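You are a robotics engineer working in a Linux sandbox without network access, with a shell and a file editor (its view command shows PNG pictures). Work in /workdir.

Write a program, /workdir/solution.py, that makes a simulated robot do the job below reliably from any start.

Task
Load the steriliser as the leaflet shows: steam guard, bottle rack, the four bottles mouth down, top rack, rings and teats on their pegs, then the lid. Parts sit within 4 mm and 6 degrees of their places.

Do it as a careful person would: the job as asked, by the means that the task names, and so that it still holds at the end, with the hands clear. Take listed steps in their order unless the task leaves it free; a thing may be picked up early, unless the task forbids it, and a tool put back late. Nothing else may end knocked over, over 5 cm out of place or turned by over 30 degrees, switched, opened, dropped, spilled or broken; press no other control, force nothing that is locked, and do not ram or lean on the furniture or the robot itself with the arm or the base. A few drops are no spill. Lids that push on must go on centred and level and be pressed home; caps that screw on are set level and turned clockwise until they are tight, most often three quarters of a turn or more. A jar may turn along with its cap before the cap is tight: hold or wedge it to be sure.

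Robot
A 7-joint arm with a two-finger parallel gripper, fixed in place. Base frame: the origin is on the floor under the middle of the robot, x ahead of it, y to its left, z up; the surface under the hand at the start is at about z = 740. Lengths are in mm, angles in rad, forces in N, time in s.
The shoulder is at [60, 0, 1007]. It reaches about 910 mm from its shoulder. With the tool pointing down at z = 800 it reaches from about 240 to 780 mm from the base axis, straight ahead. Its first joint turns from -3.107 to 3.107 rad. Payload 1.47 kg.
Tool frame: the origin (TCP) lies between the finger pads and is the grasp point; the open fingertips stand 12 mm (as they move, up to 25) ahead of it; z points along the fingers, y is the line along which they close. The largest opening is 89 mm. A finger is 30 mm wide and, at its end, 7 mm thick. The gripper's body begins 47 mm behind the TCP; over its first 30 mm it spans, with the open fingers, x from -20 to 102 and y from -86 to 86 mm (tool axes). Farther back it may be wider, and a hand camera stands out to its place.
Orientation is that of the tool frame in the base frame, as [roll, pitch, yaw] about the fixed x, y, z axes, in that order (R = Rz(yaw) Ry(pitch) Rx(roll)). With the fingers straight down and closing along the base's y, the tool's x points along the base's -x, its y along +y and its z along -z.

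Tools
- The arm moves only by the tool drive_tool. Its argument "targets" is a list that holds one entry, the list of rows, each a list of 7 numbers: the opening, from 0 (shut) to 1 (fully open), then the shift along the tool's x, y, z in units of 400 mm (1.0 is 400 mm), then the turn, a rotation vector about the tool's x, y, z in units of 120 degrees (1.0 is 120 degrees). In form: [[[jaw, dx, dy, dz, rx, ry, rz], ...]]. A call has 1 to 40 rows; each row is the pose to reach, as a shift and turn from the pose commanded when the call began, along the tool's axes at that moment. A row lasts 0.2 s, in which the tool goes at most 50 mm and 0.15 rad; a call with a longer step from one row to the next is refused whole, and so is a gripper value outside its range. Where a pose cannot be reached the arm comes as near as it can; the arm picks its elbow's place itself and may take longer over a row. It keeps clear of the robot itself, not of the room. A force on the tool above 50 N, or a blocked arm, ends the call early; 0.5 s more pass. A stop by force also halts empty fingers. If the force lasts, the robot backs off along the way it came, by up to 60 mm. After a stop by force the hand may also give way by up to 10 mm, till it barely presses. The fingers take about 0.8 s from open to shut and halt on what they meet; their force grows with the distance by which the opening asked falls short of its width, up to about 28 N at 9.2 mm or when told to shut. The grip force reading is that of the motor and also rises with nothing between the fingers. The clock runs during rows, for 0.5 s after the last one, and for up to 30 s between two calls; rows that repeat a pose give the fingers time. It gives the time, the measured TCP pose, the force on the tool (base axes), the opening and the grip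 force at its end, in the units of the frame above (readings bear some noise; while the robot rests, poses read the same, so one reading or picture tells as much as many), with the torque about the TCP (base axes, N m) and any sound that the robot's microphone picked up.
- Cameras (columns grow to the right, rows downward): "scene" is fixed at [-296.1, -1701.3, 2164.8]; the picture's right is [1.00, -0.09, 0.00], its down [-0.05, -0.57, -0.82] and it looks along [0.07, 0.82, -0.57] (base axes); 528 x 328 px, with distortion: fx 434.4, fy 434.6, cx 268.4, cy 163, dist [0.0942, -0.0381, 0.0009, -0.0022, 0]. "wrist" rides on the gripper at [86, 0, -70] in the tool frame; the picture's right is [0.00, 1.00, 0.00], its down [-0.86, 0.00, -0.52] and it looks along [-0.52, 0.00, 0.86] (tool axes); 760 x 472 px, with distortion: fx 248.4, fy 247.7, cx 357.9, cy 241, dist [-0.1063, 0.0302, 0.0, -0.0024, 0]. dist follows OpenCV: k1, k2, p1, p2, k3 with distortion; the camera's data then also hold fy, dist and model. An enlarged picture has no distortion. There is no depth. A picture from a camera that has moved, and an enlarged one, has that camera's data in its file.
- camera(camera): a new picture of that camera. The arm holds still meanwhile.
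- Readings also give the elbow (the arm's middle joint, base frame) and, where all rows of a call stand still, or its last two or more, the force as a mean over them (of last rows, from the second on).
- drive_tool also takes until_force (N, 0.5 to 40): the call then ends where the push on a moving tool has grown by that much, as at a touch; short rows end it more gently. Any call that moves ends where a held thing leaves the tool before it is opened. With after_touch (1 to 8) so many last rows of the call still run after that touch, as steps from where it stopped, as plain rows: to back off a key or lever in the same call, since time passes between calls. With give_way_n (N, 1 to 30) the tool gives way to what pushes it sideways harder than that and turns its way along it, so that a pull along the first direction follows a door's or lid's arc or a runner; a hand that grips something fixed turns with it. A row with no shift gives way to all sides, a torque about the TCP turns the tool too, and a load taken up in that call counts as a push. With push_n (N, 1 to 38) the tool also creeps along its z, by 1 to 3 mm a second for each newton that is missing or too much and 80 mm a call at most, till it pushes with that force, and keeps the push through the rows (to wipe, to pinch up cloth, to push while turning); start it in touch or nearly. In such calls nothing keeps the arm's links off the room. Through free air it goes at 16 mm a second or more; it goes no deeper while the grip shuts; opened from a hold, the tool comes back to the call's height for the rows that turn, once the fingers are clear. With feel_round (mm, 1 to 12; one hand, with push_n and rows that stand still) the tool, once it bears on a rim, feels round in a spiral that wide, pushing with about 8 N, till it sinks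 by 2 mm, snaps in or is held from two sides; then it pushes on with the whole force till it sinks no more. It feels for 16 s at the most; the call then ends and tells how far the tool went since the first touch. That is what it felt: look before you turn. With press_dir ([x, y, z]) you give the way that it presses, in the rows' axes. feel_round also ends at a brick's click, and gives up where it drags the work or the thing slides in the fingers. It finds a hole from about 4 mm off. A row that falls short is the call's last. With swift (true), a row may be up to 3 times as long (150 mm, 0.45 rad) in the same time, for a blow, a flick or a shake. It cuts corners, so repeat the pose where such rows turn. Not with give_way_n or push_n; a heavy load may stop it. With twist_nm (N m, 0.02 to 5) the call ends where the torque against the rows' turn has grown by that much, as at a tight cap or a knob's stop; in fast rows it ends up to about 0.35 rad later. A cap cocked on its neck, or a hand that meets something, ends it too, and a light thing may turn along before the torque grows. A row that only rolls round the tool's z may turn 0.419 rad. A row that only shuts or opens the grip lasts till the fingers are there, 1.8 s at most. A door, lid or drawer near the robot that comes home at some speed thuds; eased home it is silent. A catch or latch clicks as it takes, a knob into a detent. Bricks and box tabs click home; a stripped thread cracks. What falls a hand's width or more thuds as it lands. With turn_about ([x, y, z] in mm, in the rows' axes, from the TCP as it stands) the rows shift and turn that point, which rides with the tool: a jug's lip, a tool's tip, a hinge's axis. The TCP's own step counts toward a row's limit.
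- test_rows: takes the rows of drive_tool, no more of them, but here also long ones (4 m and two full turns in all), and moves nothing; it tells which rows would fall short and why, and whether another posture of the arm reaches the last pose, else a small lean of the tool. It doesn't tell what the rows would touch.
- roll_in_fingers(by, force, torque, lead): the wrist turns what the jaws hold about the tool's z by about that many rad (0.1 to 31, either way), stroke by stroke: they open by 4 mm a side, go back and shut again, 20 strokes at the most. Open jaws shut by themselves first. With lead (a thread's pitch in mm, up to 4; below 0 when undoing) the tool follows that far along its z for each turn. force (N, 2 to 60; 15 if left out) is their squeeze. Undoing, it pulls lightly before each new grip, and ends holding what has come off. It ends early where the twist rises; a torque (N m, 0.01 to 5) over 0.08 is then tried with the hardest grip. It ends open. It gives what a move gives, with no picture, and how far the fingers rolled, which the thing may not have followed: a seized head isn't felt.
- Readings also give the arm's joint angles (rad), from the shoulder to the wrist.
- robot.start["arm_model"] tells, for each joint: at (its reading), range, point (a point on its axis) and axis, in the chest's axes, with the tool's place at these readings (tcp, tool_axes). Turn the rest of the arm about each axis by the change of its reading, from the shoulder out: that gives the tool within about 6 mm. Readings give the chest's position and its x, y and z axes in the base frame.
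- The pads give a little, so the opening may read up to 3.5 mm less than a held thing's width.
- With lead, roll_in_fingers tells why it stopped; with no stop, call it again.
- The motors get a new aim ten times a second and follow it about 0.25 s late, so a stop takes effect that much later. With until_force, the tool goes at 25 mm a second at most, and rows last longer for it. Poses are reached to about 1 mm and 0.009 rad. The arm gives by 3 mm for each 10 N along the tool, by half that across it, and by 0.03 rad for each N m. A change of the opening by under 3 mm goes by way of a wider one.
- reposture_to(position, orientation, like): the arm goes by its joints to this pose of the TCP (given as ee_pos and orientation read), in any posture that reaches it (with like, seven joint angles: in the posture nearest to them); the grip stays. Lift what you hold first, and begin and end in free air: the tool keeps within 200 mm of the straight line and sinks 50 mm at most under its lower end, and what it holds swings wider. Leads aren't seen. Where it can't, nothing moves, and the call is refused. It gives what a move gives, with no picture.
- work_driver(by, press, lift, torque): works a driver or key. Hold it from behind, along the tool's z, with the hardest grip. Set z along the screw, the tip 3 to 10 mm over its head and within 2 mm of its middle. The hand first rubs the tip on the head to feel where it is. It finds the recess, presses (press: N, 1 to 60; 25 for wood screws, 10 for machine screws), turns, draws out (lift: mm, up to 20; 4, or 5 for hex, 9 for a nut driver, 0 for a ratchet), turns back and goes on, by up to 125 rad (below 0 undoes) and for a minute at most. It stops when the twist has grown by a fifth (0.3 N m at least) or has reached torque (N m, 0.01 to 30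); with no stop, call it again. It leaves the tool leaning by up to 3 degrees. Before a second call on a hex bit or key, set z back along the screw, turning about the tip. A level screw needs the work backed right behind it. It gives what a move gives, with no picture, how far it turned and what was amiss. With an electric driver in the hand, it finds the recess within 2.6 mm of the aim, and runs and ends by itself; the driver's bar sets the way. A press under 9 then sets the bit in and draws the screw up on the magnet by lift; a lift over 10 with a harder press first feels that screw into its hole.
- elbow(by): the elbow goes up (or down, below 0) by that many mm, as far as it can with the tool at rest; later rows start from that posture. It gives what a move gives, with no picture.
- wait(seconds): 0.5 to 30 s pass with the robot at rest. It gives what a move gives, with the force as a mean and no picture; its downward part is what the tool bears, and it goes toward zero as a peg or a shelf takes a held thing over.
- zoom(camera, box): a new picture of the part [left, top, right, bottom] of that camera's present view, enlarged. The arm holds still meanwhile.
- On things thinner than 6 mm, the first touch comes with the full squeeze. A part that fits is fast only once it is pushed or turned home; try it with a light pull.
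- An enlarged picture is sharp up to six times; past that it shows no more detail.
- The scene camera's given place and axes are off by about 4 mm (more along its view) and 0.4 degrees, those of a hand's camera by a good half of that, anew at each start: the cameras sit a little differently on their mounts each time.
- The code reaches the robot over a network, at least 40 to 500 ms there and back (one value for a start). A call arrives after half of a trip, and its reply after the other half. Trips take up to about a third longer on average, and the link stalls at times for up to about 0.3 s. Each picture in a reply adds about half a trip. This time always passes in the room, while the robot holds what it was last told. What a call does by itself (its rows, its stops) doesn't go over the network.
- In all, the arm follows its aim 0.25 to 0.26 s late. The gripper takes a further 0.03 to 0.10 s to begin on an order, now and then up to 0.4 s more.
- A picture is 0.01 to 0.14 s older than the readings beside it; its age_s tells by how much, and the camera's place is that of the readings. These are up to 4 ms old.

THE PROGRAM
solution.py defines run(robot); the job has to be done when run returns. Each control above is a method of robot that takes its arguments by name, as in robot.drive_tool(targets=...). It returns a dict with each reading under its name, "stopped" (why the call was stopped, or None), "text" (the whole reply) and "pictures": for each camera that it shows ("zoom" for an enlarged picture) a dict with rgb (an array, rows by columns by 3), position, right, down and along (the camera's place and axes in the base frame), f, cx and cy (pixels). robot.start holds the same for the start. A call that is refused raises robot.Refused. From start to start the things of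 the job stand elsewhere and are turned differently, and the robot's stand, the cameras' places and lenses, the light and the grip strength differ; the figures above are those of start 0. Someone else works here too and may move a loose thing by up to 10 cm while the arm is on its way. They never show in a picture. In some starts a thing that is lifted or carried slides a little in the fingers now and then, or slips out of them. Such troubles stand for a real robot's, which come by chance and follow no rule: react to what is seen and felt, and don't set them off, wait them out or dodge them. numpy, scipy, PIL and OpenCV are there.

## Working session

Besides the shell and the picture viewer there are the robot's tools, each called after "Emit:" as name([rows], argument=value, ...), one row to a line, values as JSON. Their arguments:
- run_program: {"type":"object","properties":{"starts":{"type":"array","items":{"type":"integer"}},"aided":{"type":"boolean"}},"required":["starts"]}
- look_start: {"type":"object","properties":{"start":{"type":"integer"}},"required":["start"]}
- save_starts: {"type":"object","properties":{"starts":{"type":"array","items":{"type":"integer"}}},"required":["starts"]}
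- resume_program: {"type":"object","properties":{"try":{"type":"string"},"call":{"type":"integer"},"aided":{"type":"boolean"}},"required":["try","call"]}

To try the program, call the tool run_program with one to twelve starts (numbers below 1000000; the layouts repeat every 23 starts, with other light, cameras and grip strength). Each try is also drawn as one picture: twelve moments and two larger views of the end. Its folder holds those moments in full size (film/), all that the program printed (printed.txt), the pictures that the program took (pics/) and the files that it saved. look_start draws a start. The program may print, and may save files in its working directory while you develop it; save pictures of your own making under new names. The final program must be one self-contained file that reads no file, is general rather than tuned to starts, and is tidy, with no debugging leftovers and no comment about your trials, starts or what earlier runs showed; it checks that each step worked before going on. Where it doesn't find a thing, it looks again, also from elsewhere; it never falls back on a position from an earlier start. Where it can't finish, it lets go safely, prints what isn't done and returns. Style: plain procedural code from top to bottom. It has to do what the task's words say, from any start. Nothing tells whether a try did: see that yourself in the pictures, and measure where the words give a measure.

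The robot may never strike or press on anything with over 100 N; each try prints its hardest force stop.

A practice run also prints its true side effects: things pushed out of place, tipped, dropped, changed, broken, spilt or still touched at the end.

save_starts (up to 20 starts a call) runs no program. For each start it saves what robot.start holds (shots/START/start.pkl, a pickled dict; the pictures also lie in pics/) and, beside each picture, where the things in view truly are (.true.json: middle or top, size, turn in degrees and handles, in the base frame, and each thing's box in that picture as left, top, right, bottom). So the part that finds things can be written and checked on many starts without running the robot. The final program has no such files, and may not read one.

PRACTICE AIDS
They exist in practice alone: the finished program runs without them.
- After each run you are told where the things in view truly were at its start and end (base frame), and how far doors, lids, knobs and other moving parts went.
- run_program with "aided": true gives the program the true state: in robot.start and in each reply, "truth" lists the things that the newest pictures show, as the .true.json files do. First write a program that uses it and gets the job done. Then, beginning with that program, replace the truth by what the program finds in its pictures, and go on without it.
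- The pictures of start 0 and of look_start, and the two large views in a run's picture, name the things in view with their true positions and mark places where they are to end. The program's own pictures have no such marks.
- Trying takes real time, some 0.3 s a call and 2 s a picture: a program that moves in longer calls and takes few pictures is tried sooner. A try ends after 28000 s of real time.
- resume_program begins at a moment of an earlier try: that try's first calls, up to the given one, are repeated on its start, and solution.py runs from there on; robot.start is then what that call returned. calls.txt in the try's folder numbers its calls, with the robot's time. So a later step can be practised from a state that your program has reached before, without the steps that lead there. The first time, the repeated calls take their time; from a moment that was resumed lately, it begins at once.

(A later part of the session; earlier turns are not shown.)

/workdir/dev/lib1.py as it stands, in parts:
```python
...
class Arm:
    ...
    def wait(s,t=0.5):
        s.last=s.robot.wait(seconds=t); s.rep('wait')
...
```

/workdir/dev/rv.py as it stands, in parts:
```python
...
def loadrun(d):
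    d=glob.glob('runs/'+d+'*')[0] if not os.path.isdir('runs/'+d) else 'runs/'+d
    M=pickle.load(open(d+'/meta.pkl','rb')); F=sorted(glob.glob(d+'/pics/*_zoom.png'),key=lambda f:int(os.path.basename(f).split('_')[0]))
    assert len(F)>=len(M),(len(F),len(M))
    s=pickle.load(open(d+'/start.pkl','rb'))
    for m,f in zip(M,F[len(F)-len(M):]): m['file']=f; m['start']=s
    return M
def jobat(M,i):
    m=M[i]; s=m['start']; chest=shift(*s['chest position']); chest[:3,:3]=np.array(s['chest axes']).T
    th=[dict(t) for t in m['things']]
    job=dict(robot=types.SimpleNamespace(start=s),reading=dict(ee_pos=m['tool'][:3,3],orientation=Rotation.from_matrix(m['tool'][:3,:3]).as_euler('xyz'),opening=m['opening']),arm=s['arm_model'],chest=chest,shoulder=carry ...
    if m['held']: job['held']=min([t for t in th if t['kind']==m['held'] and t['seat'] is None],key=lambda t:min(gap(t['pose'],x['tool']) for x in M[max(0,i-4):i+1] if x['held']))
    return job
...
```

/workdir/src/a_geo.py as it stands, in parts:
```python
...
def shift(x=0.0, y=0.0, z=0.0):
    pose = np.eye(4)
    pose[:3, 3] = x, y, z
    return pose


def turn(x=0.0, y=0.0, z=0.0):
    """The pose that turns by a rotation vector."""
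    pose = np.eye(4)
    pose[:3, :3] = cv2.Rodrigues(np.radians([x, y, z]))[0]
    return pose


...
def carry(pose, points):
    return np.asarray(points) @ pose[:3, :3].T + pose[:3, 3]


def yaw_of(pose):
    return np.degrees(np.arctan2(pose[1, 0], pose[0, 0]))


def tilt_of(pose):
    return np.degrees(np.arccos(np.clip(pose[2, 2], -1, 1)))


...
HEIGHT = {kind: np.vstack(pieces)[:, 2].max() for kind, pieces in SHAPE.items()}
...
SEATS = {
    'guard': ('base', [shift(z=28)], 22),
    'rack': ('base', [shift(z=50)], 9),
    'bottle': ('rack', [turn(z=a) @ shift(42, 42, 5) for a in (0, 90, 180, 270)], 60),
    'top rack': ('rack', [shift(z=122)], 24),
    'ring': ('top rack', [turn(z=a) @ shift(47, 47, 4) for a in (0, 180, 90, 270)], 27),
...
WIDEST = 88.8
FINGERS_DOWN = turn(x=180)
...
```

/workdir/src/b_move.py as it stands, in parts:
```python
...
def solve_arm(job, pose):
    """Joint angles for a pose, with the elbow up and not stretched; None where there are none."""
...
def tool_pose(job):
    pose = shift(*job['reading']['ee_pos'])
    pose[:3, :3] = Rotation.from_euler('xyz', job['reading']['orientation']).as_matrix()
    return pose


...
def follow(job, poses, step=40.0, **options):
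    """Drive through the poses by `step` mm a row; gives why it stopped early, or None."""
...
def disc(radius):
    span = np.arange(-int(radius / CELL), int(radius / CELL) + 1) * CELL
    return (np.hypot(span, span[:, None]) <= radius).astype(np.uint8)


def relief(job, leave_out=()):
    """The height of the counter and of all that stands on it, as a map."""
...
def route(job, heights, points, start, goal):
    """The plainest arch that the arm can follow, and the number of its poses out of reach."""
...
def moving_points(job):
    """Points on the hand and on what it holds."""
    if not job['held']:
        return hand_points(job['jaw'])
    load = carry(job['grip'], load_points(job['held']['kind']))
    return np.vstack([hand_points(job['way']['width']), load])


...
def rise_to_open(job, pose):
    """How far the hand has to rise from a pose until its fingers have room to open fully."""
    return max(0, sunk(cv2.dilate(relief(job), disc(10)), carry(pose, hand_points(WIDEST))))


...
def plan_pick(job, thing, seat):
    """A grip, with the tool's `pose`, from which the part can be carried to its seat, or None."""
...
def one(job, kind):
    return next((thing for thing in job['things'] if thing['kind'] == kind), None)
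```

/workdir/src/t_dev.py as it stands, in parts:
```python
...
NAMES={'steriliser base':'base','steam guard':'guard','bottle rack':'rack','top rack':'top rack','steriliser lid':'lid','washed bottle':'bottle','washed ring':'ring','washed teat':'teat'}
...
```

```bash
cd /workdir; export OMP_NUM_THREADS=1; cat > dev/bias.py <<'E'
from rv import *
out={k:[] for k in ('guard','rack','top rack','lid')}
for d in sys.argv[1:]:
    M=loadrun(d)
    tb=[t for m in M for t in m['truth'] or [] if t['name']=='steriliser base'][-1]
    for k in out:
        I=[i for i,m in enumerate(M) if m['held']==k]
        if not I or I[-1]+2>=len(M) and k!='lid': continue
        i=I[-1]; T=[t for t in M[min(i+1,len(M)-1)]['truth'] if NAMES.get(t['name'])==k]
        if not T or M[min(i+1,len(M)-1)]['held']: continue
        H=turn(z=yaw_of(M[i]['tool']))[:2,:2]
        e=np.array(T[0]['centre'][:2])-tb['centre'][:2]
        if np.linalg.norm(e)>8: continue
        b=one(M[i],'base')['pose'][:2,3]-tb['centre'][:2]
        th=[t for t in M[i]['truth'] if NAMES.get(t['name'])==k]
        h=(carry(M[i]['tool']@M[i+1]['grip'],(0,0,0)) if 0 else 0)
        later=M[min(i+2,len(M)-1)]; own=(one(later,k)['pose']-one(later,'base')['pose'])[:2,3]
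        out[k].append(np.r_[e@H,b@H,own@H,tilt_of(M[i]['tool']@FINGERS_DOWN)])
for k,v in out.items():
    v=np.array(v); print(k,len(v),'mean',v.mean(0).round(2),'std',v.std(0).round(2),'rms',np.sqrt((v[:,:2]**2).sum(1).mean()).round(2),'max',np.hypot(v[:,0],v[:,1]).max().round(1))
    if k in('rack','lid'): print(v.round(1))
E
python dev/bias.py $(ls runs | grep "^01[4569]_")
```

```text
guard 36 mean [ 0.09  0.17 -0.03  0.01  0.1   0.07  5.7 ] std [0.65 0.59 0.32 0.37 0.62 0.45 5.97] rms 0.9 max 1.4
rack 35 mean [ 0.08  0.46 -0.12  0.1   0.13  0.27  0.35] std [0.69 0.81 0.64 0.65 0.78 0.68 0.19] rms 1.16 max 2.0
[[-0.8  1.8 -0.4 -0.3 -0.7  1.6  0.3]
 [ 0.   1.   0.4  0.6 -0.5  0.5  0.5]
 [ 0.   0.  -0.9 -0.6 -0.2  0.8  0.7]
 [ 1.3  1.6  0.2  0.7  1.   0.1  0.4]
 [ 0.7  1.2  0.8  0.5  0.7  0.8  0.3]
 [-0.5 -0.8 -0.9 -1.   0.1  0.3  0. ]
 [-0.6  0.8 -0.5  0.5 -0.2  0.3  0.5]
 [-1.  -0.1 -1.2 -0.8 -0.5  0.3  0.2]
 [-0.1 -1.4 -1.1 -1.1  0.5 -0.6  0.3]
 [ 1.3  0.5  0.3 -0.2  1.6  1.   0.2]
 [ 0.2 -1.  -0.4  0.  -0.3 -1.   0.2]
 [-0.2  1.  -0.1  0.6 -0.2  0.3  0.3]
 [-0.  -1.   0.3 -0.7 -0.5 -0.8  0.1]
 [-0.   1.   0.5  0.5  0.8  0.7  0.6]
 [ 1.  -0.1  0.2  0.4  1.1  0.4  0.2]
 [ 0.2  1.  -1.  -0.1  0.4  0.4  0.3]
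 [ 1.  -1.  -0.2 -0.7  1.  -0.5  0.3]
 [-0.9  1.1 -0.4  0.4 -1.   0.9  0.5]
 [ 0.6  0.8  0.1  0.4 -0.3  0.1  0.5]
 [-0.6  0.8 -0.2  0.2 -0.7  0.5  0.6]
 [ 0.   0.   1.  -0.1 -0.5  0.3  0.7]
 [ 0.   0.  -1.  -0.4  0.5 -0.4  0.2]
 [ 1.   1.   0.9 -0.3  1.1  0.8  0.6]
 [ 0.   0.   0.   0.2 -0.  -0.8  0.4]
 [-0.3  1.   0.   0.4 -0.9  1.   0.5]
 [-0.9  1.1 -1.1 -0.6  0.1  1.6  0.3]
 [ 0.   0.  -0.8 -1.   1.5  0.5  0.1]
 [-0.9 -0.4 -0.8 -0.4 -0.2 -0.8  0.6]
 [ 0.   1.  -0.   0.7  1.1  0.9  0.2]
 [-0.9  1.1  0.3  0.9 -1.4  0.6  0.6]
 [ 1.2  0.8  0.2  0.6  1.   0.1  0.3]
 [ 0.8  0.7  0.1  0.4  1.  -0.5  0.1]
 [-0.2  1.4  0.3  1.4 -1.2  0.4  0. ]
 [ 0.7  1.2  1.3  1.1  0.2  0.5  0.6]
 [ 0.9  0.4 -0.2  1.2  0.3 -1.   0.1]]
top rack 35 mean [ 0.1   0.41 -0.07  0.09  0.06  0.31  4.26] std [1.15 1.18 0.58 0.82 1.07 0.83 8.16] rms 1.7 max 2.8
lid 34 mean [ 0.63  0.07  0.22  0.3   0.2   0.27 23.94] std [0.87 1.05 0.83 0.76 0.83 0.7  9.73] rms 1.5 max 3.0
[[-1.3  0.5 -0.5 -0.1 -0.6  0.3 19.8]
 [ 1.  -1.8  1.  -0.2  0.2 -0.5 30.2]
 [-0.8 -0.7 -1.8 -1.   1.5  1.3 20.1]
 [ 1.6 -1.3  0.   0.7  0.6  0.3 19.9]
 [ 1.   0.2  0.6  1.3 -0.8  0.7 19.6]
 [-0.5 -0.8 -0.6 -1.2 -0.9  0.4 19.6]
 [ 1.   0.2 -0.   0.7  0.9 -0.4 19.5]
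 [-0.4 -0.9 -1.4 -0.1  0.1  0.1 40.1]
 [ 0.2 -1.   0.8 -1.2  0.5  0.7 29.8]
 [ 1.8  1.4  0.5 -0.3  1.7  2.   9.6]
 [ 0.6 -1.3 -0.5  0.2 -0.7 -0.7 30.3]
 [-0.2  1.  -0.1  0.4 -0.1  1.2  0.3]
 [-0.  -1.   0.2 -1.2  1.2  0.5  9.6]
 [ 1.3  0.4  0.6  0.7  1.8  0.3 19.4]
 [ 1.4  0.3  0.2  0.1  1.3  0.9 39.8]
 [ 0.2 -1.4  1.3  0.3 -0.7 -0.8 39.7]
 [-0.5 -0.9 -0.8 -0.8 -0.7 -0.6 20.2]
 [ 1.3 -0.5  1.1  1.1 -0.5 -0.1 29.7]
 [ 1.   0.2  0.1  0.5 -0.1  0.3 29.9]
 [ 0.9  1.8  1.3  0.2 -0.9  1.3  9.9]
 [ 0.6  0.8 -0.6  0.4  1.4  0.7 19.8]
 [ 2.   1.   1.8  1.2 -0.4 -0.4 29.6]
 [ 0.   1.4  0.1  0.3 -0.   0.7 19.9]
 [ 1.7  1.5 -0.1  1.4  1.2  0.1 19.9]
 [-0.8  0.6 -1.1  0.7 -0.3  0.1 39.6]
 [ 1.   0.2  1.8  0.2  1.1 -0.5 19.9]
 [ 0.4 -0.9 -0.3 -0.2  0.5  0.3 20.4]
 [ 0.   1.   0.2  0.9 -0.5  0.9 40. ]
 [ 1.4  0.2  0.8  0.7  0.  -0.7 20. ]
 [ 0.1 -1.4  0.4  0.1  0.2 -0.8 39.6]
 [ 1.2 -0.8  0.4  0.3 -0.8 -0.6 29.7]
 [ 2.   2.3  0.4  1.9 -0.8  0.9 19.1]
 [ 1.7  1.5  1.3  1.4  0.5  0.8 19.5]
 [ 0.9  0.4  0.3  0.7  0.7  0.7 20. ]]
```

```bash
cd /workdir; export OMP_NUM_THREADS=1; cat dev/ed.py; cat dev/events.py; awk 'length>100{print FILENAME":"FNR": "length}' src/[a-h]_*.py | wc -l; awk 'length>108{print FILENAME":"FNR": "length}' src/[a-h]_*.py; python dev/events.py $(ls runs | grep "^01[0-9]_") 2>&1 | tail -60 | cut -c1-200; python -m pyflakes solution.py 2>&1 | head
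```

```text
def sub(f,a,b):
    f='/workdir/src/'+f; s=open(f).read(); assert s.count(a)==1,(f,a,s.count(a)); open(f,'w').write(s.replace(a,b))
def cut(f,a,b,new):
    f='/workdir/src/'+f; s=open(f).read(); i=s.index(a); j=s.index(b,i) if b else len(s); open(f,'w').write(s[:i]+new+s[j:])
from rv import *
def events(d):
    M=loadrun(d); last=[]; out=[]
    for i,m in enumerate(M):
        for t in m['truth'] or []:
            k=NAMES.get(t['name'],t['name']); c=np.array(t['centre'],float)
            if m['held']==k and np.linalg.norm(c-carry(m['tool']@m['grip'],(0,0,HEIGHT[k]/2)))<30:
                e=c-carry(m['tool']@m['grip'],(0,0,HEIGHT[k]/2))-[0,0,{'lid':-1.3,'ring':-1,'rack':1}.get(k,0)]
                if np.linalg.norm(e)>2.5 or t['tilt']>3: out.append('p%d in hand %s %s tilt %s'%(i,k,carry(turn(z=-yaw_of(m['tool'])),e).round(1),t['tilt']))
                near=[u for u in last if u['k']==k and u['i']>=i-3 and np.linalg.norm(u['c']-c)<45]
                last=[u for u in last if not any(u is v for v in near)]
                continue
            cs=[u for u in last if u['k']==k and u['i']<i]
            same=[u for u in cs if np.linalg.norm(u['c']-c)<2.5]
            if same: same[0].update(c=c,i=i); continue
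            if i>14 and m['tag']!='look_at' or i>14 and not (M[i-1]['held']==k):
                u=min(cs,key=lambda u:np.linalg.norm(u['c']-c),default=None)
                out.append('p%d new %s %s tilt %s nearest %s'%(i,k,c,t.get('tilt'),u and (u['c'],'p%d'%u['i'])))
                if u and np.linalg.norm(u['c']-c)<15: u.update(c=c,i=i); continue
            last.append(dict(k=k,c=c,i=i))
    return out
if __name__=='__main__':
    for d in sys.argv[1:]:
        print(d); print('\n'.join('  '+e for e in events(d)[:14]))
41
src/b_move.py:175: 115
src/c_see.py:147: 109
src/c_see.py:152: 125
src/c_see.py:155: 112
src/c_see.py:193: 111
src/c_see.py:197: 111
src/d_find.py:37: 114
src/e_survey.py:86: 114
src/e_survey.py:106: 114
src/e_survey.py:146: 112
src/e_survey.py:159: 110
src/f_work.py:88: 110
  p120 in hand lid [-0.9 -0.4 -2.4] tilt 0
010_start6

010_start7
  p35 in hand bottle [  1.6  -2.3 -15.5] tilt 2
  p36 in hand bottle [-3.3  0.1 -1.5] tilt 5
  p37 in hand bottle [-3.3  0.1 -1.5] tilt 5
  p38 in hand bottle [-3.3  0.1 -1.4] tilt 6
011_start10
  p41 new teat [439. 190. 762.] tilt 0 nearest (array([465., 205., 762.]), 'p40')
  p41 in hand bottle [ 2.4 -0.4 -0.7] tilt 4
  p41 new ring [623. 144. 754.] tilt 0 nearest (array([643., 143., 754.]), 'p40')
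  p41 new teat [427. 112. 758.] tilt 0 nearest (array([445., 128., 758.]), 'p40')
  p41 new ring [506. 136. 754.] tilt 0 nearest (array([527., 145., 754.]), 'p40')
  p41 new teat [735. 179. 762.] tilt 0 nearest (array([759., 168., 762.]), 'p40')
  p41 new ring [716. 103. 754.] tilt 0 nearest (array([733.,  93., 754.]), 'p40')
  p42 in hand bottle [ 2.3 -0.7 -0.6] tilt 4
011_start11
  p65 new top rack [367. 484. 761.] tilt 0 nearest None
  p89 new top rack [367. 485. 761.] tilt 0 nearest None
  p99 new top rack [380. 458. 761.] tilt 0 nearest (array([367., 485., 761.]), 'p98')
  p123 new top rack [381. 459. 761.] tilt 0 nearest (array([367., 485., 761.]), 'p98')
011_start12
  p17 in hand guard [-0.2 -0.3 -2.6] tilt 1
  p18 in hand guard [-0.3  0.6 -2.4] tilt 0
  p21 in hand guard [-0.4  0.3 -4.7] tilt 0
011_start13
  p59 in hand top rack [-0.8 -0.  -7.1] tilt 1
  p60 in hand top rack [-0.7 -0.7 -7.7] tilt 1
  p65 new top rack [  4. 660. 761.] tilt 0 nearest None
  p89 new top rack [  2. 660. 761.] tilt 0 nearest None
  p113 new top rack [  2. 661. 761.] tilt 0 nearest None
  p126 in hand top rack [-0.1 -0.  -6. ] tilt 1
  p137 new top rack [  3. 662. 761.] tilt 0 nearest None
011_start8
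  p41 in hand bottle [0.9 0.7 3.1] tilt 2
  p42 in hand bottle [0.7 0.3 2.7] tilt 2
  p54 in hand top rack [-0.1  0.1 -6.7] tilt 1
  p98 in hand teat [1.8 0.5 4.1] tilt 1
  p99 in hand teat [ 1.7 -0.   4.2] tilt 1
  p104 in hand teat [1.2 0.6 2.3] tilt 1
  p105 in hand teat [1.1 0.8 2.2] tilt 0
  p111 new lid [657. 517. 848.] tilt 0 nearest None
  p123 in hand lid [-1.   0.2 -3.1] tilt 0
  p124 new lid [659. 516. 848.] tilt 0 nearest None
  p137 new lid [659. 516. 848.] tilt 0 nearest None
  p150 new lid [661. 515. 848.] tilt 0 nearest None
011_start9

012_start11
Traceback (most recent call last):
  File "/workdir/dev/events.py", line 24, in <module>
    print(d); print('\n'.join('  '+e for e in events(d)[:14]))
                                              ~~~~~~^^^
  File "/workdir/dev/events.py", line 3, in events
    M=loadrun(d); last=[]; out=[]
  File "/workdir/dev/rv.py", line 4, in loadrun
    M=pickle.load(open(d+'/meta.pkl','rb')); F=sorted(glob.glob(d+'/pics/*_zoom.png'),key=lambda f:int(os.path.basename(f).split('_')[0]))
                  ~~~~^^^^^^^^^^^^^^^^^^^^
FileNotFoundError: [Errno 2] No such file or directory: 'runs/012_start11/meta.pkl'
python3.13: No module named pyflakes
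```

```bash
cd /workdir; for r in runs/01[1-9]_*; do [ -f $r/log.txt ] && awk -v r=$r '/> (take|put) /{k=$0} /left the|thud|< (take|put) False/{print r" | "substr(k,1,60)" | "substr($0,1,110)}' $r/log.txt; done | cut -c6-
```

```text
011_start11 |  355 #277 p52  > put top rack[366.8 483.8 769. ] |  415 #336 p64  < put False F [-0.5, 0.4, -1.6] op 21.8
011_start11 |  484 #382 p76  > put top rack[366.5 483.  768.6] |  540 #435 p88  < put False F [-0.6, 0.8, -0.9] op 22.0
011_start11 |  593 #468 p97  > take top rack[366.8 485.7 744. ] |  609 #479 p98  < take False F [0.3, -1.1, -0.3] op 51.7
011_start11 |  676 #529 p110 > put top rack[379.5 456.9 769.7] |  735 #585 p122 < put False F [-0.4, -0.2, -1.1] op 22.2
011_start12 |  155 #101 p22  > take rack[467.8 463.8 744. ] |  178 #122 p24  < take False F [-0.4, -0.1, -0.8] op 20.7
011_start12 |  213 #149 p33  > take rack[468.2 463.9 744. ] |  239 #165 p35  < take False F [-0.2, -0.4, 0.4] op 20.8
011_start12 |  277 #192 p44  > take rack[467.6 463.3 744. ] |  298 #204 p46  < take False F [-0.3, -0.5, -0.1] op 20.6
011_start12 |  337 #232 p55  > take rack[467.8 463.7 744. ] |  355 #245 p57  < take False F [0.1, -0.1, -0.6] op 20.9
011_start13 |  394 #286 p52  > put top rack[  6.  659.1 768.6] |  457 #342 p64  < put False F [0.0, 0.5, -1.2] op 22.1
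011_start13 |  533 #391 p76  > put top rack[  4.  659.4 768.1] |  601 #452 p88  < put False F [0.2, -0.5, -1.9] op 22.0
011_start13 |  675 #498 p100 > put top rack[  1.9 658.6 770.5] |  739 #556 p112 < put False F [0.6, -0.5, -2.0] op 21.8
011_start13 |  816 #609 p124 > put top rack[  3.7 660.9 767.8] |  882 #665 p136 < put False F [-1.1, 0.4, -0.9] op 22.2
011_start8 |  759 #613 p109 > put lid[657.2 516.7 768.9] |  766 #616 p110 < put False F [-0.5, 0.0, -3.0] op 30.9
011_start8 |  835 #664 p122 > put lid[657.2 516.9 769.8] |  841 #667 p123 < put False F [0.7, -0.1, -2.5] op 30.8
011_start8 |  910 #714 p135 > put lid[658.6 517.3 770.4] |  916 #717 p136 < put False F [-0.4, -0.4, -3.7] op 30.7
011_start8 |  985 #767 p148 > put lid[658.1 517.  769.8] |  992 #770 p149 < put False F [-0.6, -0.4, -4.4] op 30.9
011_start9 |  134 #76  p19  > take rack[409.  468.6 744. ] |  156 #92  p21  < take False F [0.1, -0.2, 0.5] op 20.8
011_start9 |  198 #120 p30  > take rack[409.  468.2 744. ] |  222 #136 p32  < take False F [0.0, 0.3, 0.8] op 20.8
011_start9 |  262 #163 p41  > take rack[409.2 468.5 744. ] |  287 #176 p43  < take False F [-0.2, -0.9, 0.6] op 21.1
011_start9 |  327 #204 p52  > take rack[409.1 468.2 744. ] |  348 #218 p54  < take False F [0.0, 0.1, 0.3] op 20.6
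013_start10 |  158 #101 p24  > put rack[203.1 471.1 768.3] |  158 #102 p24  STOP drive_tool stopped in row 4: the held thing left the tool; the commanded pose is now the m
013_start10 |  158 #101 p24  > put rack[203.1 471.1 768.3] |  158 #102 p24  TEXT drive_tool 0] chest axes: [[1.0, 0.0, 0.0], [0.0, 1.0, 0.0], [0.0, 0.0, 1.0]] stopped in r
013_start10 |  158 #101 p24  > put rack[203.1 471.1 768.3] |  161 #102 p24  < put False F [0.1, 0.2, 0.2] op 0.0
013_start10 |  206 #133 p33  > take rack[218.1 478.8 744. ] |  235 #150 p37  < take False F [-0.2, 0.2, 0.1] op 20.6
013_start10 |  548 #376 p85  > put top rack[ 73.8 589.1 768.3] |  548 #377 p85  STOP drive_tool stopped in row 8: the held thing left the tool; the commanded pose is now the m
013_start10 |  548 #376 p85  > put top rack[ 73.8 589.1 768.3] |  548 #377 p85  TEXT drive_tool  [[1.0, -0.0002, -0.0002], [0.0002, 1.0, 0.0], [0.0002, 0.0, 1.0]] stopped in r
013_start10 |  548 #376 p85  > put top rack[ 73.8 589.1 768.3] |  551 #377 p85  < put False F [1.9, 0.8, 0.8] op 0.0
013_start17 |  650 #444 p86  > take ring[626.8   5.9 740. ] |  681 #468 p90  < take False F [-0.2, 0.0, 0.3] op 57.6
014_start21 |  137 #88  p20  > take guard[487.4 158.  771. ] |  145 #94  p22  < take False F [-0.2, -0.1, -0.3] op 43.6
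014_start22 |  724 #549 p111 > take teat[645.8  70.2 744. ] |  734 #555 p113 < take False F [-0.5, 0.6, 0.2] op 44.0
015_start29 |  116 #74  p20  > take rack[128.3 535.1 744. ] |  134 #92  p24  < take False F [0.2, -0.3, 0.5] op 20.7
015_start29 |  651 #535 p111 > take teat[162.3 362.4 740. ] |  668 #550 p114 < take False F [-0.2, -0.8, -0.1] op 44.5
015_start44 |  133 #92  p20  > take rack[358.8 397.9 744. ] |  151 #108 p24  < take False F [0.7, -0.5, 0.7] op 20.8
015_start46 |  352 #283 p55  > take top rack[421.5 629.2 744. ] |  358 #284 p55  < take False F [0.1, 1.0, -0.2] op 88.9
015_start47 |  766 #569 p104 > take teat[ 575.3 -120.2  744. ] |  786 #584 p107 < take False F [-1.3, 0.0, 0.3] op 44.5
015_start48 |  127 #87  p20  > take rack[418.7 332.7 744. ] |  133 #93  p22  < take False F [0.3, 0.8, 0.3] op 44.4
016_start35 |  716 #419 p87  > put ring[707.2 -74.1 764.6] |  716 #420 p87  STOP drive_tool stopped in row 14: the held thing left the tool; the commanded pose is now the 
016_start35 |  716 #419 p87  > put ring[707.2 -74.1 764.6] |  716 #420 p87  TEXT drive_tool 0.0001, 0.0001], [-0.0001, 1.0, -0.0001], [-0.0001, 0.0001, 1.0]] stopped in ro
016_start35 |  716 #419 p87  > put ring[707.2 -74.1 764.6] |  720 #420 p87  < put False F [0.1, 0.9, 0.1] op 0.0
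016_start36 |  799 #552 p104 > take teat[569.3 286.9 744. ] |  812 #558 p106 < take False F [-1.3, -0.7, -0.5] op 44.6
016_start53 |  776 #614 p121 > take lid[178.8 674.7 744. ] |  793 #628 p124 STOP drive_tool stopped in row 3: the held thing left the tool; the commanded pose is now the m
016_start53 |  776 #614 p121 > take lid[178.8 674.7 744. ] |  793 #628 p124 TEXT drive_tool 2] chest axes: [[1.0, 0.0, 0.0], [0.0, 1.0, 0.0], [0.0, 0.0, 1.0]] stopped in r
016_start53 |  776 #614 p121 > take lid[178.8 674.7 744. ] |  798 #630 p124 < take False F [0.3, -0.5, -0.6] op 41.6
016_start60 |  618 #501 p97  > take teat[417.2 101.8 740. ] |  632 #512 p100 < take False F [-0.2, 0.1, 0.2] op 43.9
016_start62 |  499 #349 p69  > take ring[347.4   0.5 740. ] |  514 #359 p72  < take False F [-0.1, 0.2, 0.1] op 71.9
016_start64 |  741 #575 p118 > take lid[604.2 450.2 744. ] |  769 #597 p122 < take False F [-0.3, -0.2, -0.2] op 41.3
016_start65 |   92 #50  p13  > take guard[302.  631.9 744. ] |  103 #51  p13  < take False F [0.6, 0.0, 1.2] op 88.8
016_start65 |  641 #443 p89  > put ring[432.4 497.4 765.7] |  641 #444 p89  STOP drive_tool stopped in row 10: the held thing left the tool; the commanded pose is now the 
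016_start65 |  641 #443 p89  > put ring[432.4 497.4 765.7] |  641 #444 p89  TEXT drive_tool : [0.0, -0.3, 1007.0] chest axes: [[1.0, 0.0, 0.0001], [0.0, 1.0, 0.0], [-0.000
016_start65 |  641 #443 p89  > put ring[432.4 497.4 765.7] |  645 #444 p89  < put False F [0.2, 0.4, 2.1] op 0.1
019_start58 |   87 #46  p13  > take guard[634.  307.3 744. ] |  103 #50  p14  < take False F [0.2, -0.1, -0.7] op 88.7
019_start70 |   85 #46  p13  > take guard[607.7 364.7 744. ] |   99 #50  p14  < take False F [-0.3, 0.5, -0.1] op 44.2
019_start70 |  134 #77  p23  > take guard[697.7 394.5 744. ] |  148 #79  p23  < take False F [-0.3, -0.4, 0.4] op 88.4
```

```bash
cd /workdir; export OMP_NUM_THREADS=1; grep -n -B3 -A16 "take False" runs/019_start58/log.txt | cut -c1-170 | grep -v " fit \(bottle\|ring\|teat\)" | head -40;  grep -B4 -A3 "take False" runs/019_start70/log.txt | cut -c1-170; sed -n 76,82p runs/019_start70/calls.txt | cut -c1-300; grep "> take guard" runs/019_start70/log.txt
```

```text
19-  87 #46  p13  < take_stock None F [0.8, -0.7, -0.8] op 88.7
20-  87 #46  p13  > take guard[634.  307.3 744. ]
21- 102 #49  p14    fit guard still_there q0.00 d [0. 0. 0.] [0. 0. 0.] true[ 66.  -42.3  -0.5] tilt 0
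22: 103 #50  p14  < take False F [0.2, -0.1, -0.7] op 88.7
23- 103 #50  p14  > take_stock 
24- 122 #65  p19    fit rack tray review q0.91 d [-0.1 -0.1  0. ] [0. 0. 0.] 
25- 122 #65  p19    fit draining tray review q0.97 d [0.1 0.  0. ] [0.  0.  0.1] 
26- 122 #65  p19    fit base review q0.98 d [-0.8  1.6  0. ] [ 0.  0. -0.] 
27- 136 #74  p22  > straighten_arm 
28- 139 #76  p22  < straighten_arm None F [0.8, 0.0, 0.1] op 88.7
29- 143 #79  p23    fit rack tray review q0.91 d [ 0.2 -0.4  0. ] [0. 0. 0.] 
30- 143 #79  p23    fit draining tray review q0.95 d [-0.1 -0.1  0. ] [ 0.   0.  -0.1] 
31- 143 #79  p23    fit leaflet review q0.84 d [-1.7  0.6  0. ] [ 0.   0.  -0.5] 
32- 143 #79  p23    fit lid review q0.70 d [0.7 0.1 0. ] [ 0.   0.  -0.2] 
33- 143 #79  p23    fit rack review q0.97 d [-0.2  0.1  0. ] [0. 0. 0.] 
34- 143 #79  p23    fit top rack review q0.99 d [-0.1  0.1  0. ] [0. 0. 0.] 
  85 #46  p13    fit bottle review q0.72 d [-0.  -0.7  0. ] [0. 0. 0.] 
  85 #46  p13  < take_stock None F [0.3, 0.3, 0.2] op 89.0
  85 #46  p13  > take guard[607.7 364.7 744. ]
  97 #49  p14    fit guard still_there q0.00 d [0. 0. 0.] [0. 0. 0.] true[90.3 29.3 -0.5] tilt 0
  99 #50  p14  < take False F [-0.3, 0.5, -0.1] op 44.2
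  99 #50  p14  > take_stock 
 117 #65  p19    fit rack tray review q0.93 d [-0.2  0.5  0. ] [0. 0. 0.] 
 117 #65  p19    fit draining tray review q0.91 d [-0.   0.2  0. ] [0.  0.  0.1] 
--
 134 #77  p23    fit teat review q0.79 d [ 1.6 -0.8  0. ] [0. 0. 0.] 
 134 #77  p23    fit teat review q0.88 d [ 4.3 -1.3  0. ] [0. 0. 0.] 
 134 #77  p23  < take_stock None F [-0.7, 0.8, -0.1] op 88.4
 134 #77  p23  > take guard[697.7 394.5 744. ]
 148 #79  p23  < take False F [-0.3, -0.4, 0.4] op 88.4
 148 #79  p23  > take_stock 
 168 #94  p28    fit rack tray review q0.89 d [-0.2 -0.4  0. ] [ 0.  0. -0.] 
 168 #94  p28    fit draining tray review q0.90 d [-0.1 -0.   0. ] [ 0.   0.  -0.1] 
76 133.7 s wait
77 133.8 s zoom
78 146.5 s drive_tool
79 148.4 s drive_tool
80 153.5 s drive_tool
81 154.6 s wait
82 154.6 s zoom
  85 #46  p13  > take guard[607.7 364.7 744. ]
 134 #77  p23  > take guard[697.7 394.5 744. ]
 186 #108 p32  > take guard[697.7 394.5 744. ]
```

```bash
cd /workdir; export OMP_NUM_THREADS=1; ls runs/019_start70; cat > /tmp/t.py <<'E'
import sys; sys.path.insert(0,'dev')
from rv import *
M=loadrun('019_start70')
for i in (22,23,24,32,33): print(i,M[i]['tag'],M[i]['tool'][:3,3].round(),np.round(M[i]['joints'],2))
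job=jobat(M,24); 
g=one(job,'guard'); place=one(job,'base')['pose']@SEATS['guard'][1][0]
way=plan_pick(job,g,place); print(way['cost'],way['pose'][:3,3],yaw_of(way['pose']),tilt_of(way['pose']@FINGERS_DOWN))
job=jobat(M,23); job['things']=M[24]['things']
hover=shift(z=40+HEIGHT['guard']-way['lowest']+8)@way['pose']
job['jaw']=way['opening'] if rise_to_open(job,hover) else WIDEST
poses,bad=route(job,cv2.dilate(relief(job),disc(20)),moving_points(job),tool_pose(job),hover)
print(bad)
for p in poses[::3]: print(p[:3,3].round(),round(yaw_of(p)),solve_arm(job,p))
print(solve_arm(job,hover))
E
python /tmp/t.py
```

```text
calls.txt
film
film.png
log.txt
meta.pkl
pics
printed.txt
solution.py
start.pkl
22 look_from [ 640. -206. 1130.] [-0.15  0.08 -0.2   1.68  0.02  0.86  0.  ]
23 look_from [ 552. -390. 1128.] [-0.34  0.12 -0.35  1.65  0.06  0.85 -0.04]
24 look_from [ 268. -254. 1148.] [-0.13 -1.07 -0.38  2.43 -0.62  1.24  0.54]
32 look_from [ 572. -351. 1129.] [-0.42  0.1  -0.19  1.66  0.03  0.86 -0.02]
33 look_at [700. 387. 840.] [0.44 1.08 0.08 0.82 0.2  1.09 2.07]
2.8899999999999997 [697.48 392.65 778.61] -96.0 17.000000000000007
0
[ 552. -390. 1128.] -38 [-0.67  0.12  0.    1.65  0.    0.85 -0.01]
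[ 570. -358. 1119.] -41 [-0.6   0.13  0.    1.64 -0.07  0.89  0.15]
[ 586. -325. 1105.] -44 [-0.52  0.14  0.    1.64 -0.13  0.93  0.3 ]
[ 601. -292. 1091.] -46 [-0.45  0.16  0.    1.62 -0.17  0.97  0.43]
[ 614. -259. 1078.] -49 [-0.38  0.19  0.    1.6  -0.2   1.02  0.55]
[ 626. -225. 1064.] -52 [-0.32  0.22  0.    1.58 -0.21  1.07  0.67]
[ 637. -191. 1050.] -55 [-0.26  0.26  0.    1.55 -0.21  1.11  0.77]
[ 647. -157. 1036.] -57 [-0.2   0.3   0.    1.52 -0.2   1.15  0.87]
[ 656. -123. 1023.] -60 [-0.14  0.35  0.    1.48 -0.18  1.19  0.96]
[ 665.  -89. 1009.] -63 [-0.09  0.39  0.    1.43 -0.16  1.22  1.05]
[673. -54. 995.] -66 [-0.04  0.44  0.    1.39 -0.13  1.25  1.14]
[681. -18. 981.] -68 [ 0.    0.5   0.    1.34 -0.1   1.27  1.22]
[688.  18. 968.] -71 [ 0.05  0.55  0.    1.29 -0.06  1.29  1.31]
[695.  55. 954.] -74 [ 0.09  0.6   0.    1.24 -0.02  1.29  1.39]
[701.  94. 940.] -77 [0.14 0.66 0.   1.19 0.02 1.3  1.47]
[706. 133. 926.] -79 [0.18 0.72 0.   1.14 0.06 1.29 1.55]
[709. 174. 913.] -82 [0.23 0.78 0.   1.07 0.1  1.28 1.63]
[712. 215. 899.] -85 [0.27 0.84 0.   1.02 0.14 1.26 1.72]
[712. 258. 885.] -88 [0.32 0.89 0.   0.97 0.18 1.23 1.8 ]
[710. 302. 871.] -90 [0.37 0.95 0.   0.92 0.22 1.2  1.88]
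[705. 347. 857.] -93 [0.43 1.01 0.   0.87 0.25 1.15 1.97]
[697. 393. 844.] -96 [0.48 1.06 0.   0.83 0.28 1.1  2.05]
[0.48 1.07 0.   0.84 0.28 1.09 2.05]
```

```bash
cd /workdir; export OMP_NUM_THREADS=1; cat >> /tmp/t.py <<'E'
import pickle
open('/tmp/poses.txt','w').write(repr([p.round(5).tolist() for p in poses]))
E
python /tmp/t.py >/dev/null; cat src/a_geo.py src/b_move.py > solution.py; cat >> solution.py <<E

POSES=$(cat /tmp/poses.txt)
def run(robot):
    job={'robot':robot,'reading':robot.wait(seconds=0.5),'jaw':WIDEST}
    print(job['reading']['joint angles'])
    r=follow(job,[np.array(p) for p in POSES],45.0)
    print(r, job['reading']['text'])
    print(follow(job,[np.array(POSES[-1])],45.0), job['reading']['text'])
E
```

```text
(no output)
```

Emit:
resume_program(try="019_start70", call=77)

```text
start 70: the program ran to its end; ended at 139 s after 3 calls; force stops 0; side effects: none; picture: runs/020_start70/film.png
truly, at the start (base frame, mm): steriliser base middle [660.0, 161.0, 769.0], turned 100.0 degrees; steam guard middle [608.0, 364.0, 753.0], turned 86.0 degrees; bottle rack middle [468.0, 387.0, 817.0], turned -90.0 degrees; top rack middle [468.0, 563.0, 761.0], turned -90.0 degrees; steriliser lid middle [653.0, 550.0, 848.0], turned -90.0 degrees; washed bottle middle [410.0, 101.0, 796.0], turned -25.0 degrees; washed ring middle [393.0, 189.0, 750.0], turned -35.0 degrees; washed teat middle [575.0, -121.0, 762.0], turned -22.0 degrees; washed bottle middle [385.0, -5.0, 796.0], turned -16.0 degrees; washed ring middle [482.0, -89.0, 754.0], turned -130.0 degrees; washed bottle middle [382.0, -274.0, 796.0], turned -63.0 degrees; washed ring middle [751.0, -64.0, 750.0], turned -67.0 degrees; washed bottle middle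 [601.0, -350.0, 796.0], turned 112.0 degrees; washed ring middle [484.0, -367.0, 750.0], turned -145.0 degrees; washed teat middle [571.0, -41.0, 762.0], turned 3.0 degrees
truly, at the end (base frame, mm): steriliser base middle [660.0, 161.0, 769.0], turned 100.0 degrees; steam guard middle [698.0, 394.0, 753.0], turned 85.0 degrees; bottle rack middle [468.0, 387.0, 817.0], turned -90.0 degrees; top rack middle [468.0, 563.0, 761.0], turned -90.0 degrees; steriliser lid middle [653.0, 550.0, 848.0], turned -90.0 degrees; washed bottle middle [410.0, 101.0, 796.0], turned -25.0 degrees; washed ring middle [393.0, 189.0, 750.0], turned -35.0 degrees; washed bottle middle [385.0, -5.0, 796.0], turned -16.0 degrees; washed ring middle [482.0, -89.0, 754.0], turned -130.0 degrees; washed teat middle [726.0, -193.0, 758.0], turned -24.0 degrees; washed bottle middle [382.0, -274.0, 796.0], turned -63.0 degrees; washed ring middle [751.0, -64.0, 750.0], turned -67.0 degrees; washed teat middle [797.0, -268.0, 758.0], turned 83.0 degrees; washed bottle middle [601.0, -350.0, 796.0], turned 112.0 degrees; washed ring middle [484.0, -367.0, 750.0], turned -145.0 degrees; rack tray middle [565.0, 475.0, 746.0], turned -90.0 degrees
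[-0.337, 0.126, -0.358, 1.641, 0.07, 0.86, -0.051]
None time_s: 137.5
ee_pos: [696.0, 391.2, 846.1]
orientation: [-3.141, 0.299, -1.677]
wrist_force: [-0.3, -0.4, -1.4]
moment: [-0.04, -0.01, -0.01]
opening: 88.6
gripper_force: 0.0
joint angles: [0.492, 1.052, -0.017, 0.841, 0.295, 1.098, 2.047]
elbow: [306.4, 134.5, 1105.9]
joints allow a turn about the tool's z of: [1.047, -5.411]
chest position: [0.1, 0.1, 1006.9]
chest axes: [[1.0, 0.0, 0.0], [0.0, 1.0, 0.0], [0.0, 0.0, 1.0]]
None time_s: 139.0
ee_pos: [698.1, 394.3, 838.2]
orientation: [-3.142, 0.297, -1.677]
wrist_force: [-0.1, -0.6, -0.1]
moment: [0.01, -0.01, -0.03]
opening: 88.6
gripper_force: 0.0
joint angles: [0.494, 1.089, -0.017, 0.798, 0.293, 1.103, 2.051]
elbow: [311.6, 131.9, 1095.4]
joints allow a turn about the tool's z of: [1.047, -5.411]
chest position: [0.1, 0.1, 1006.9]
chest axes: [[1.0, 0.0, 0.0], [0.0, 1.0, 0.0], [0.0, 0.0, 1.0]]
```

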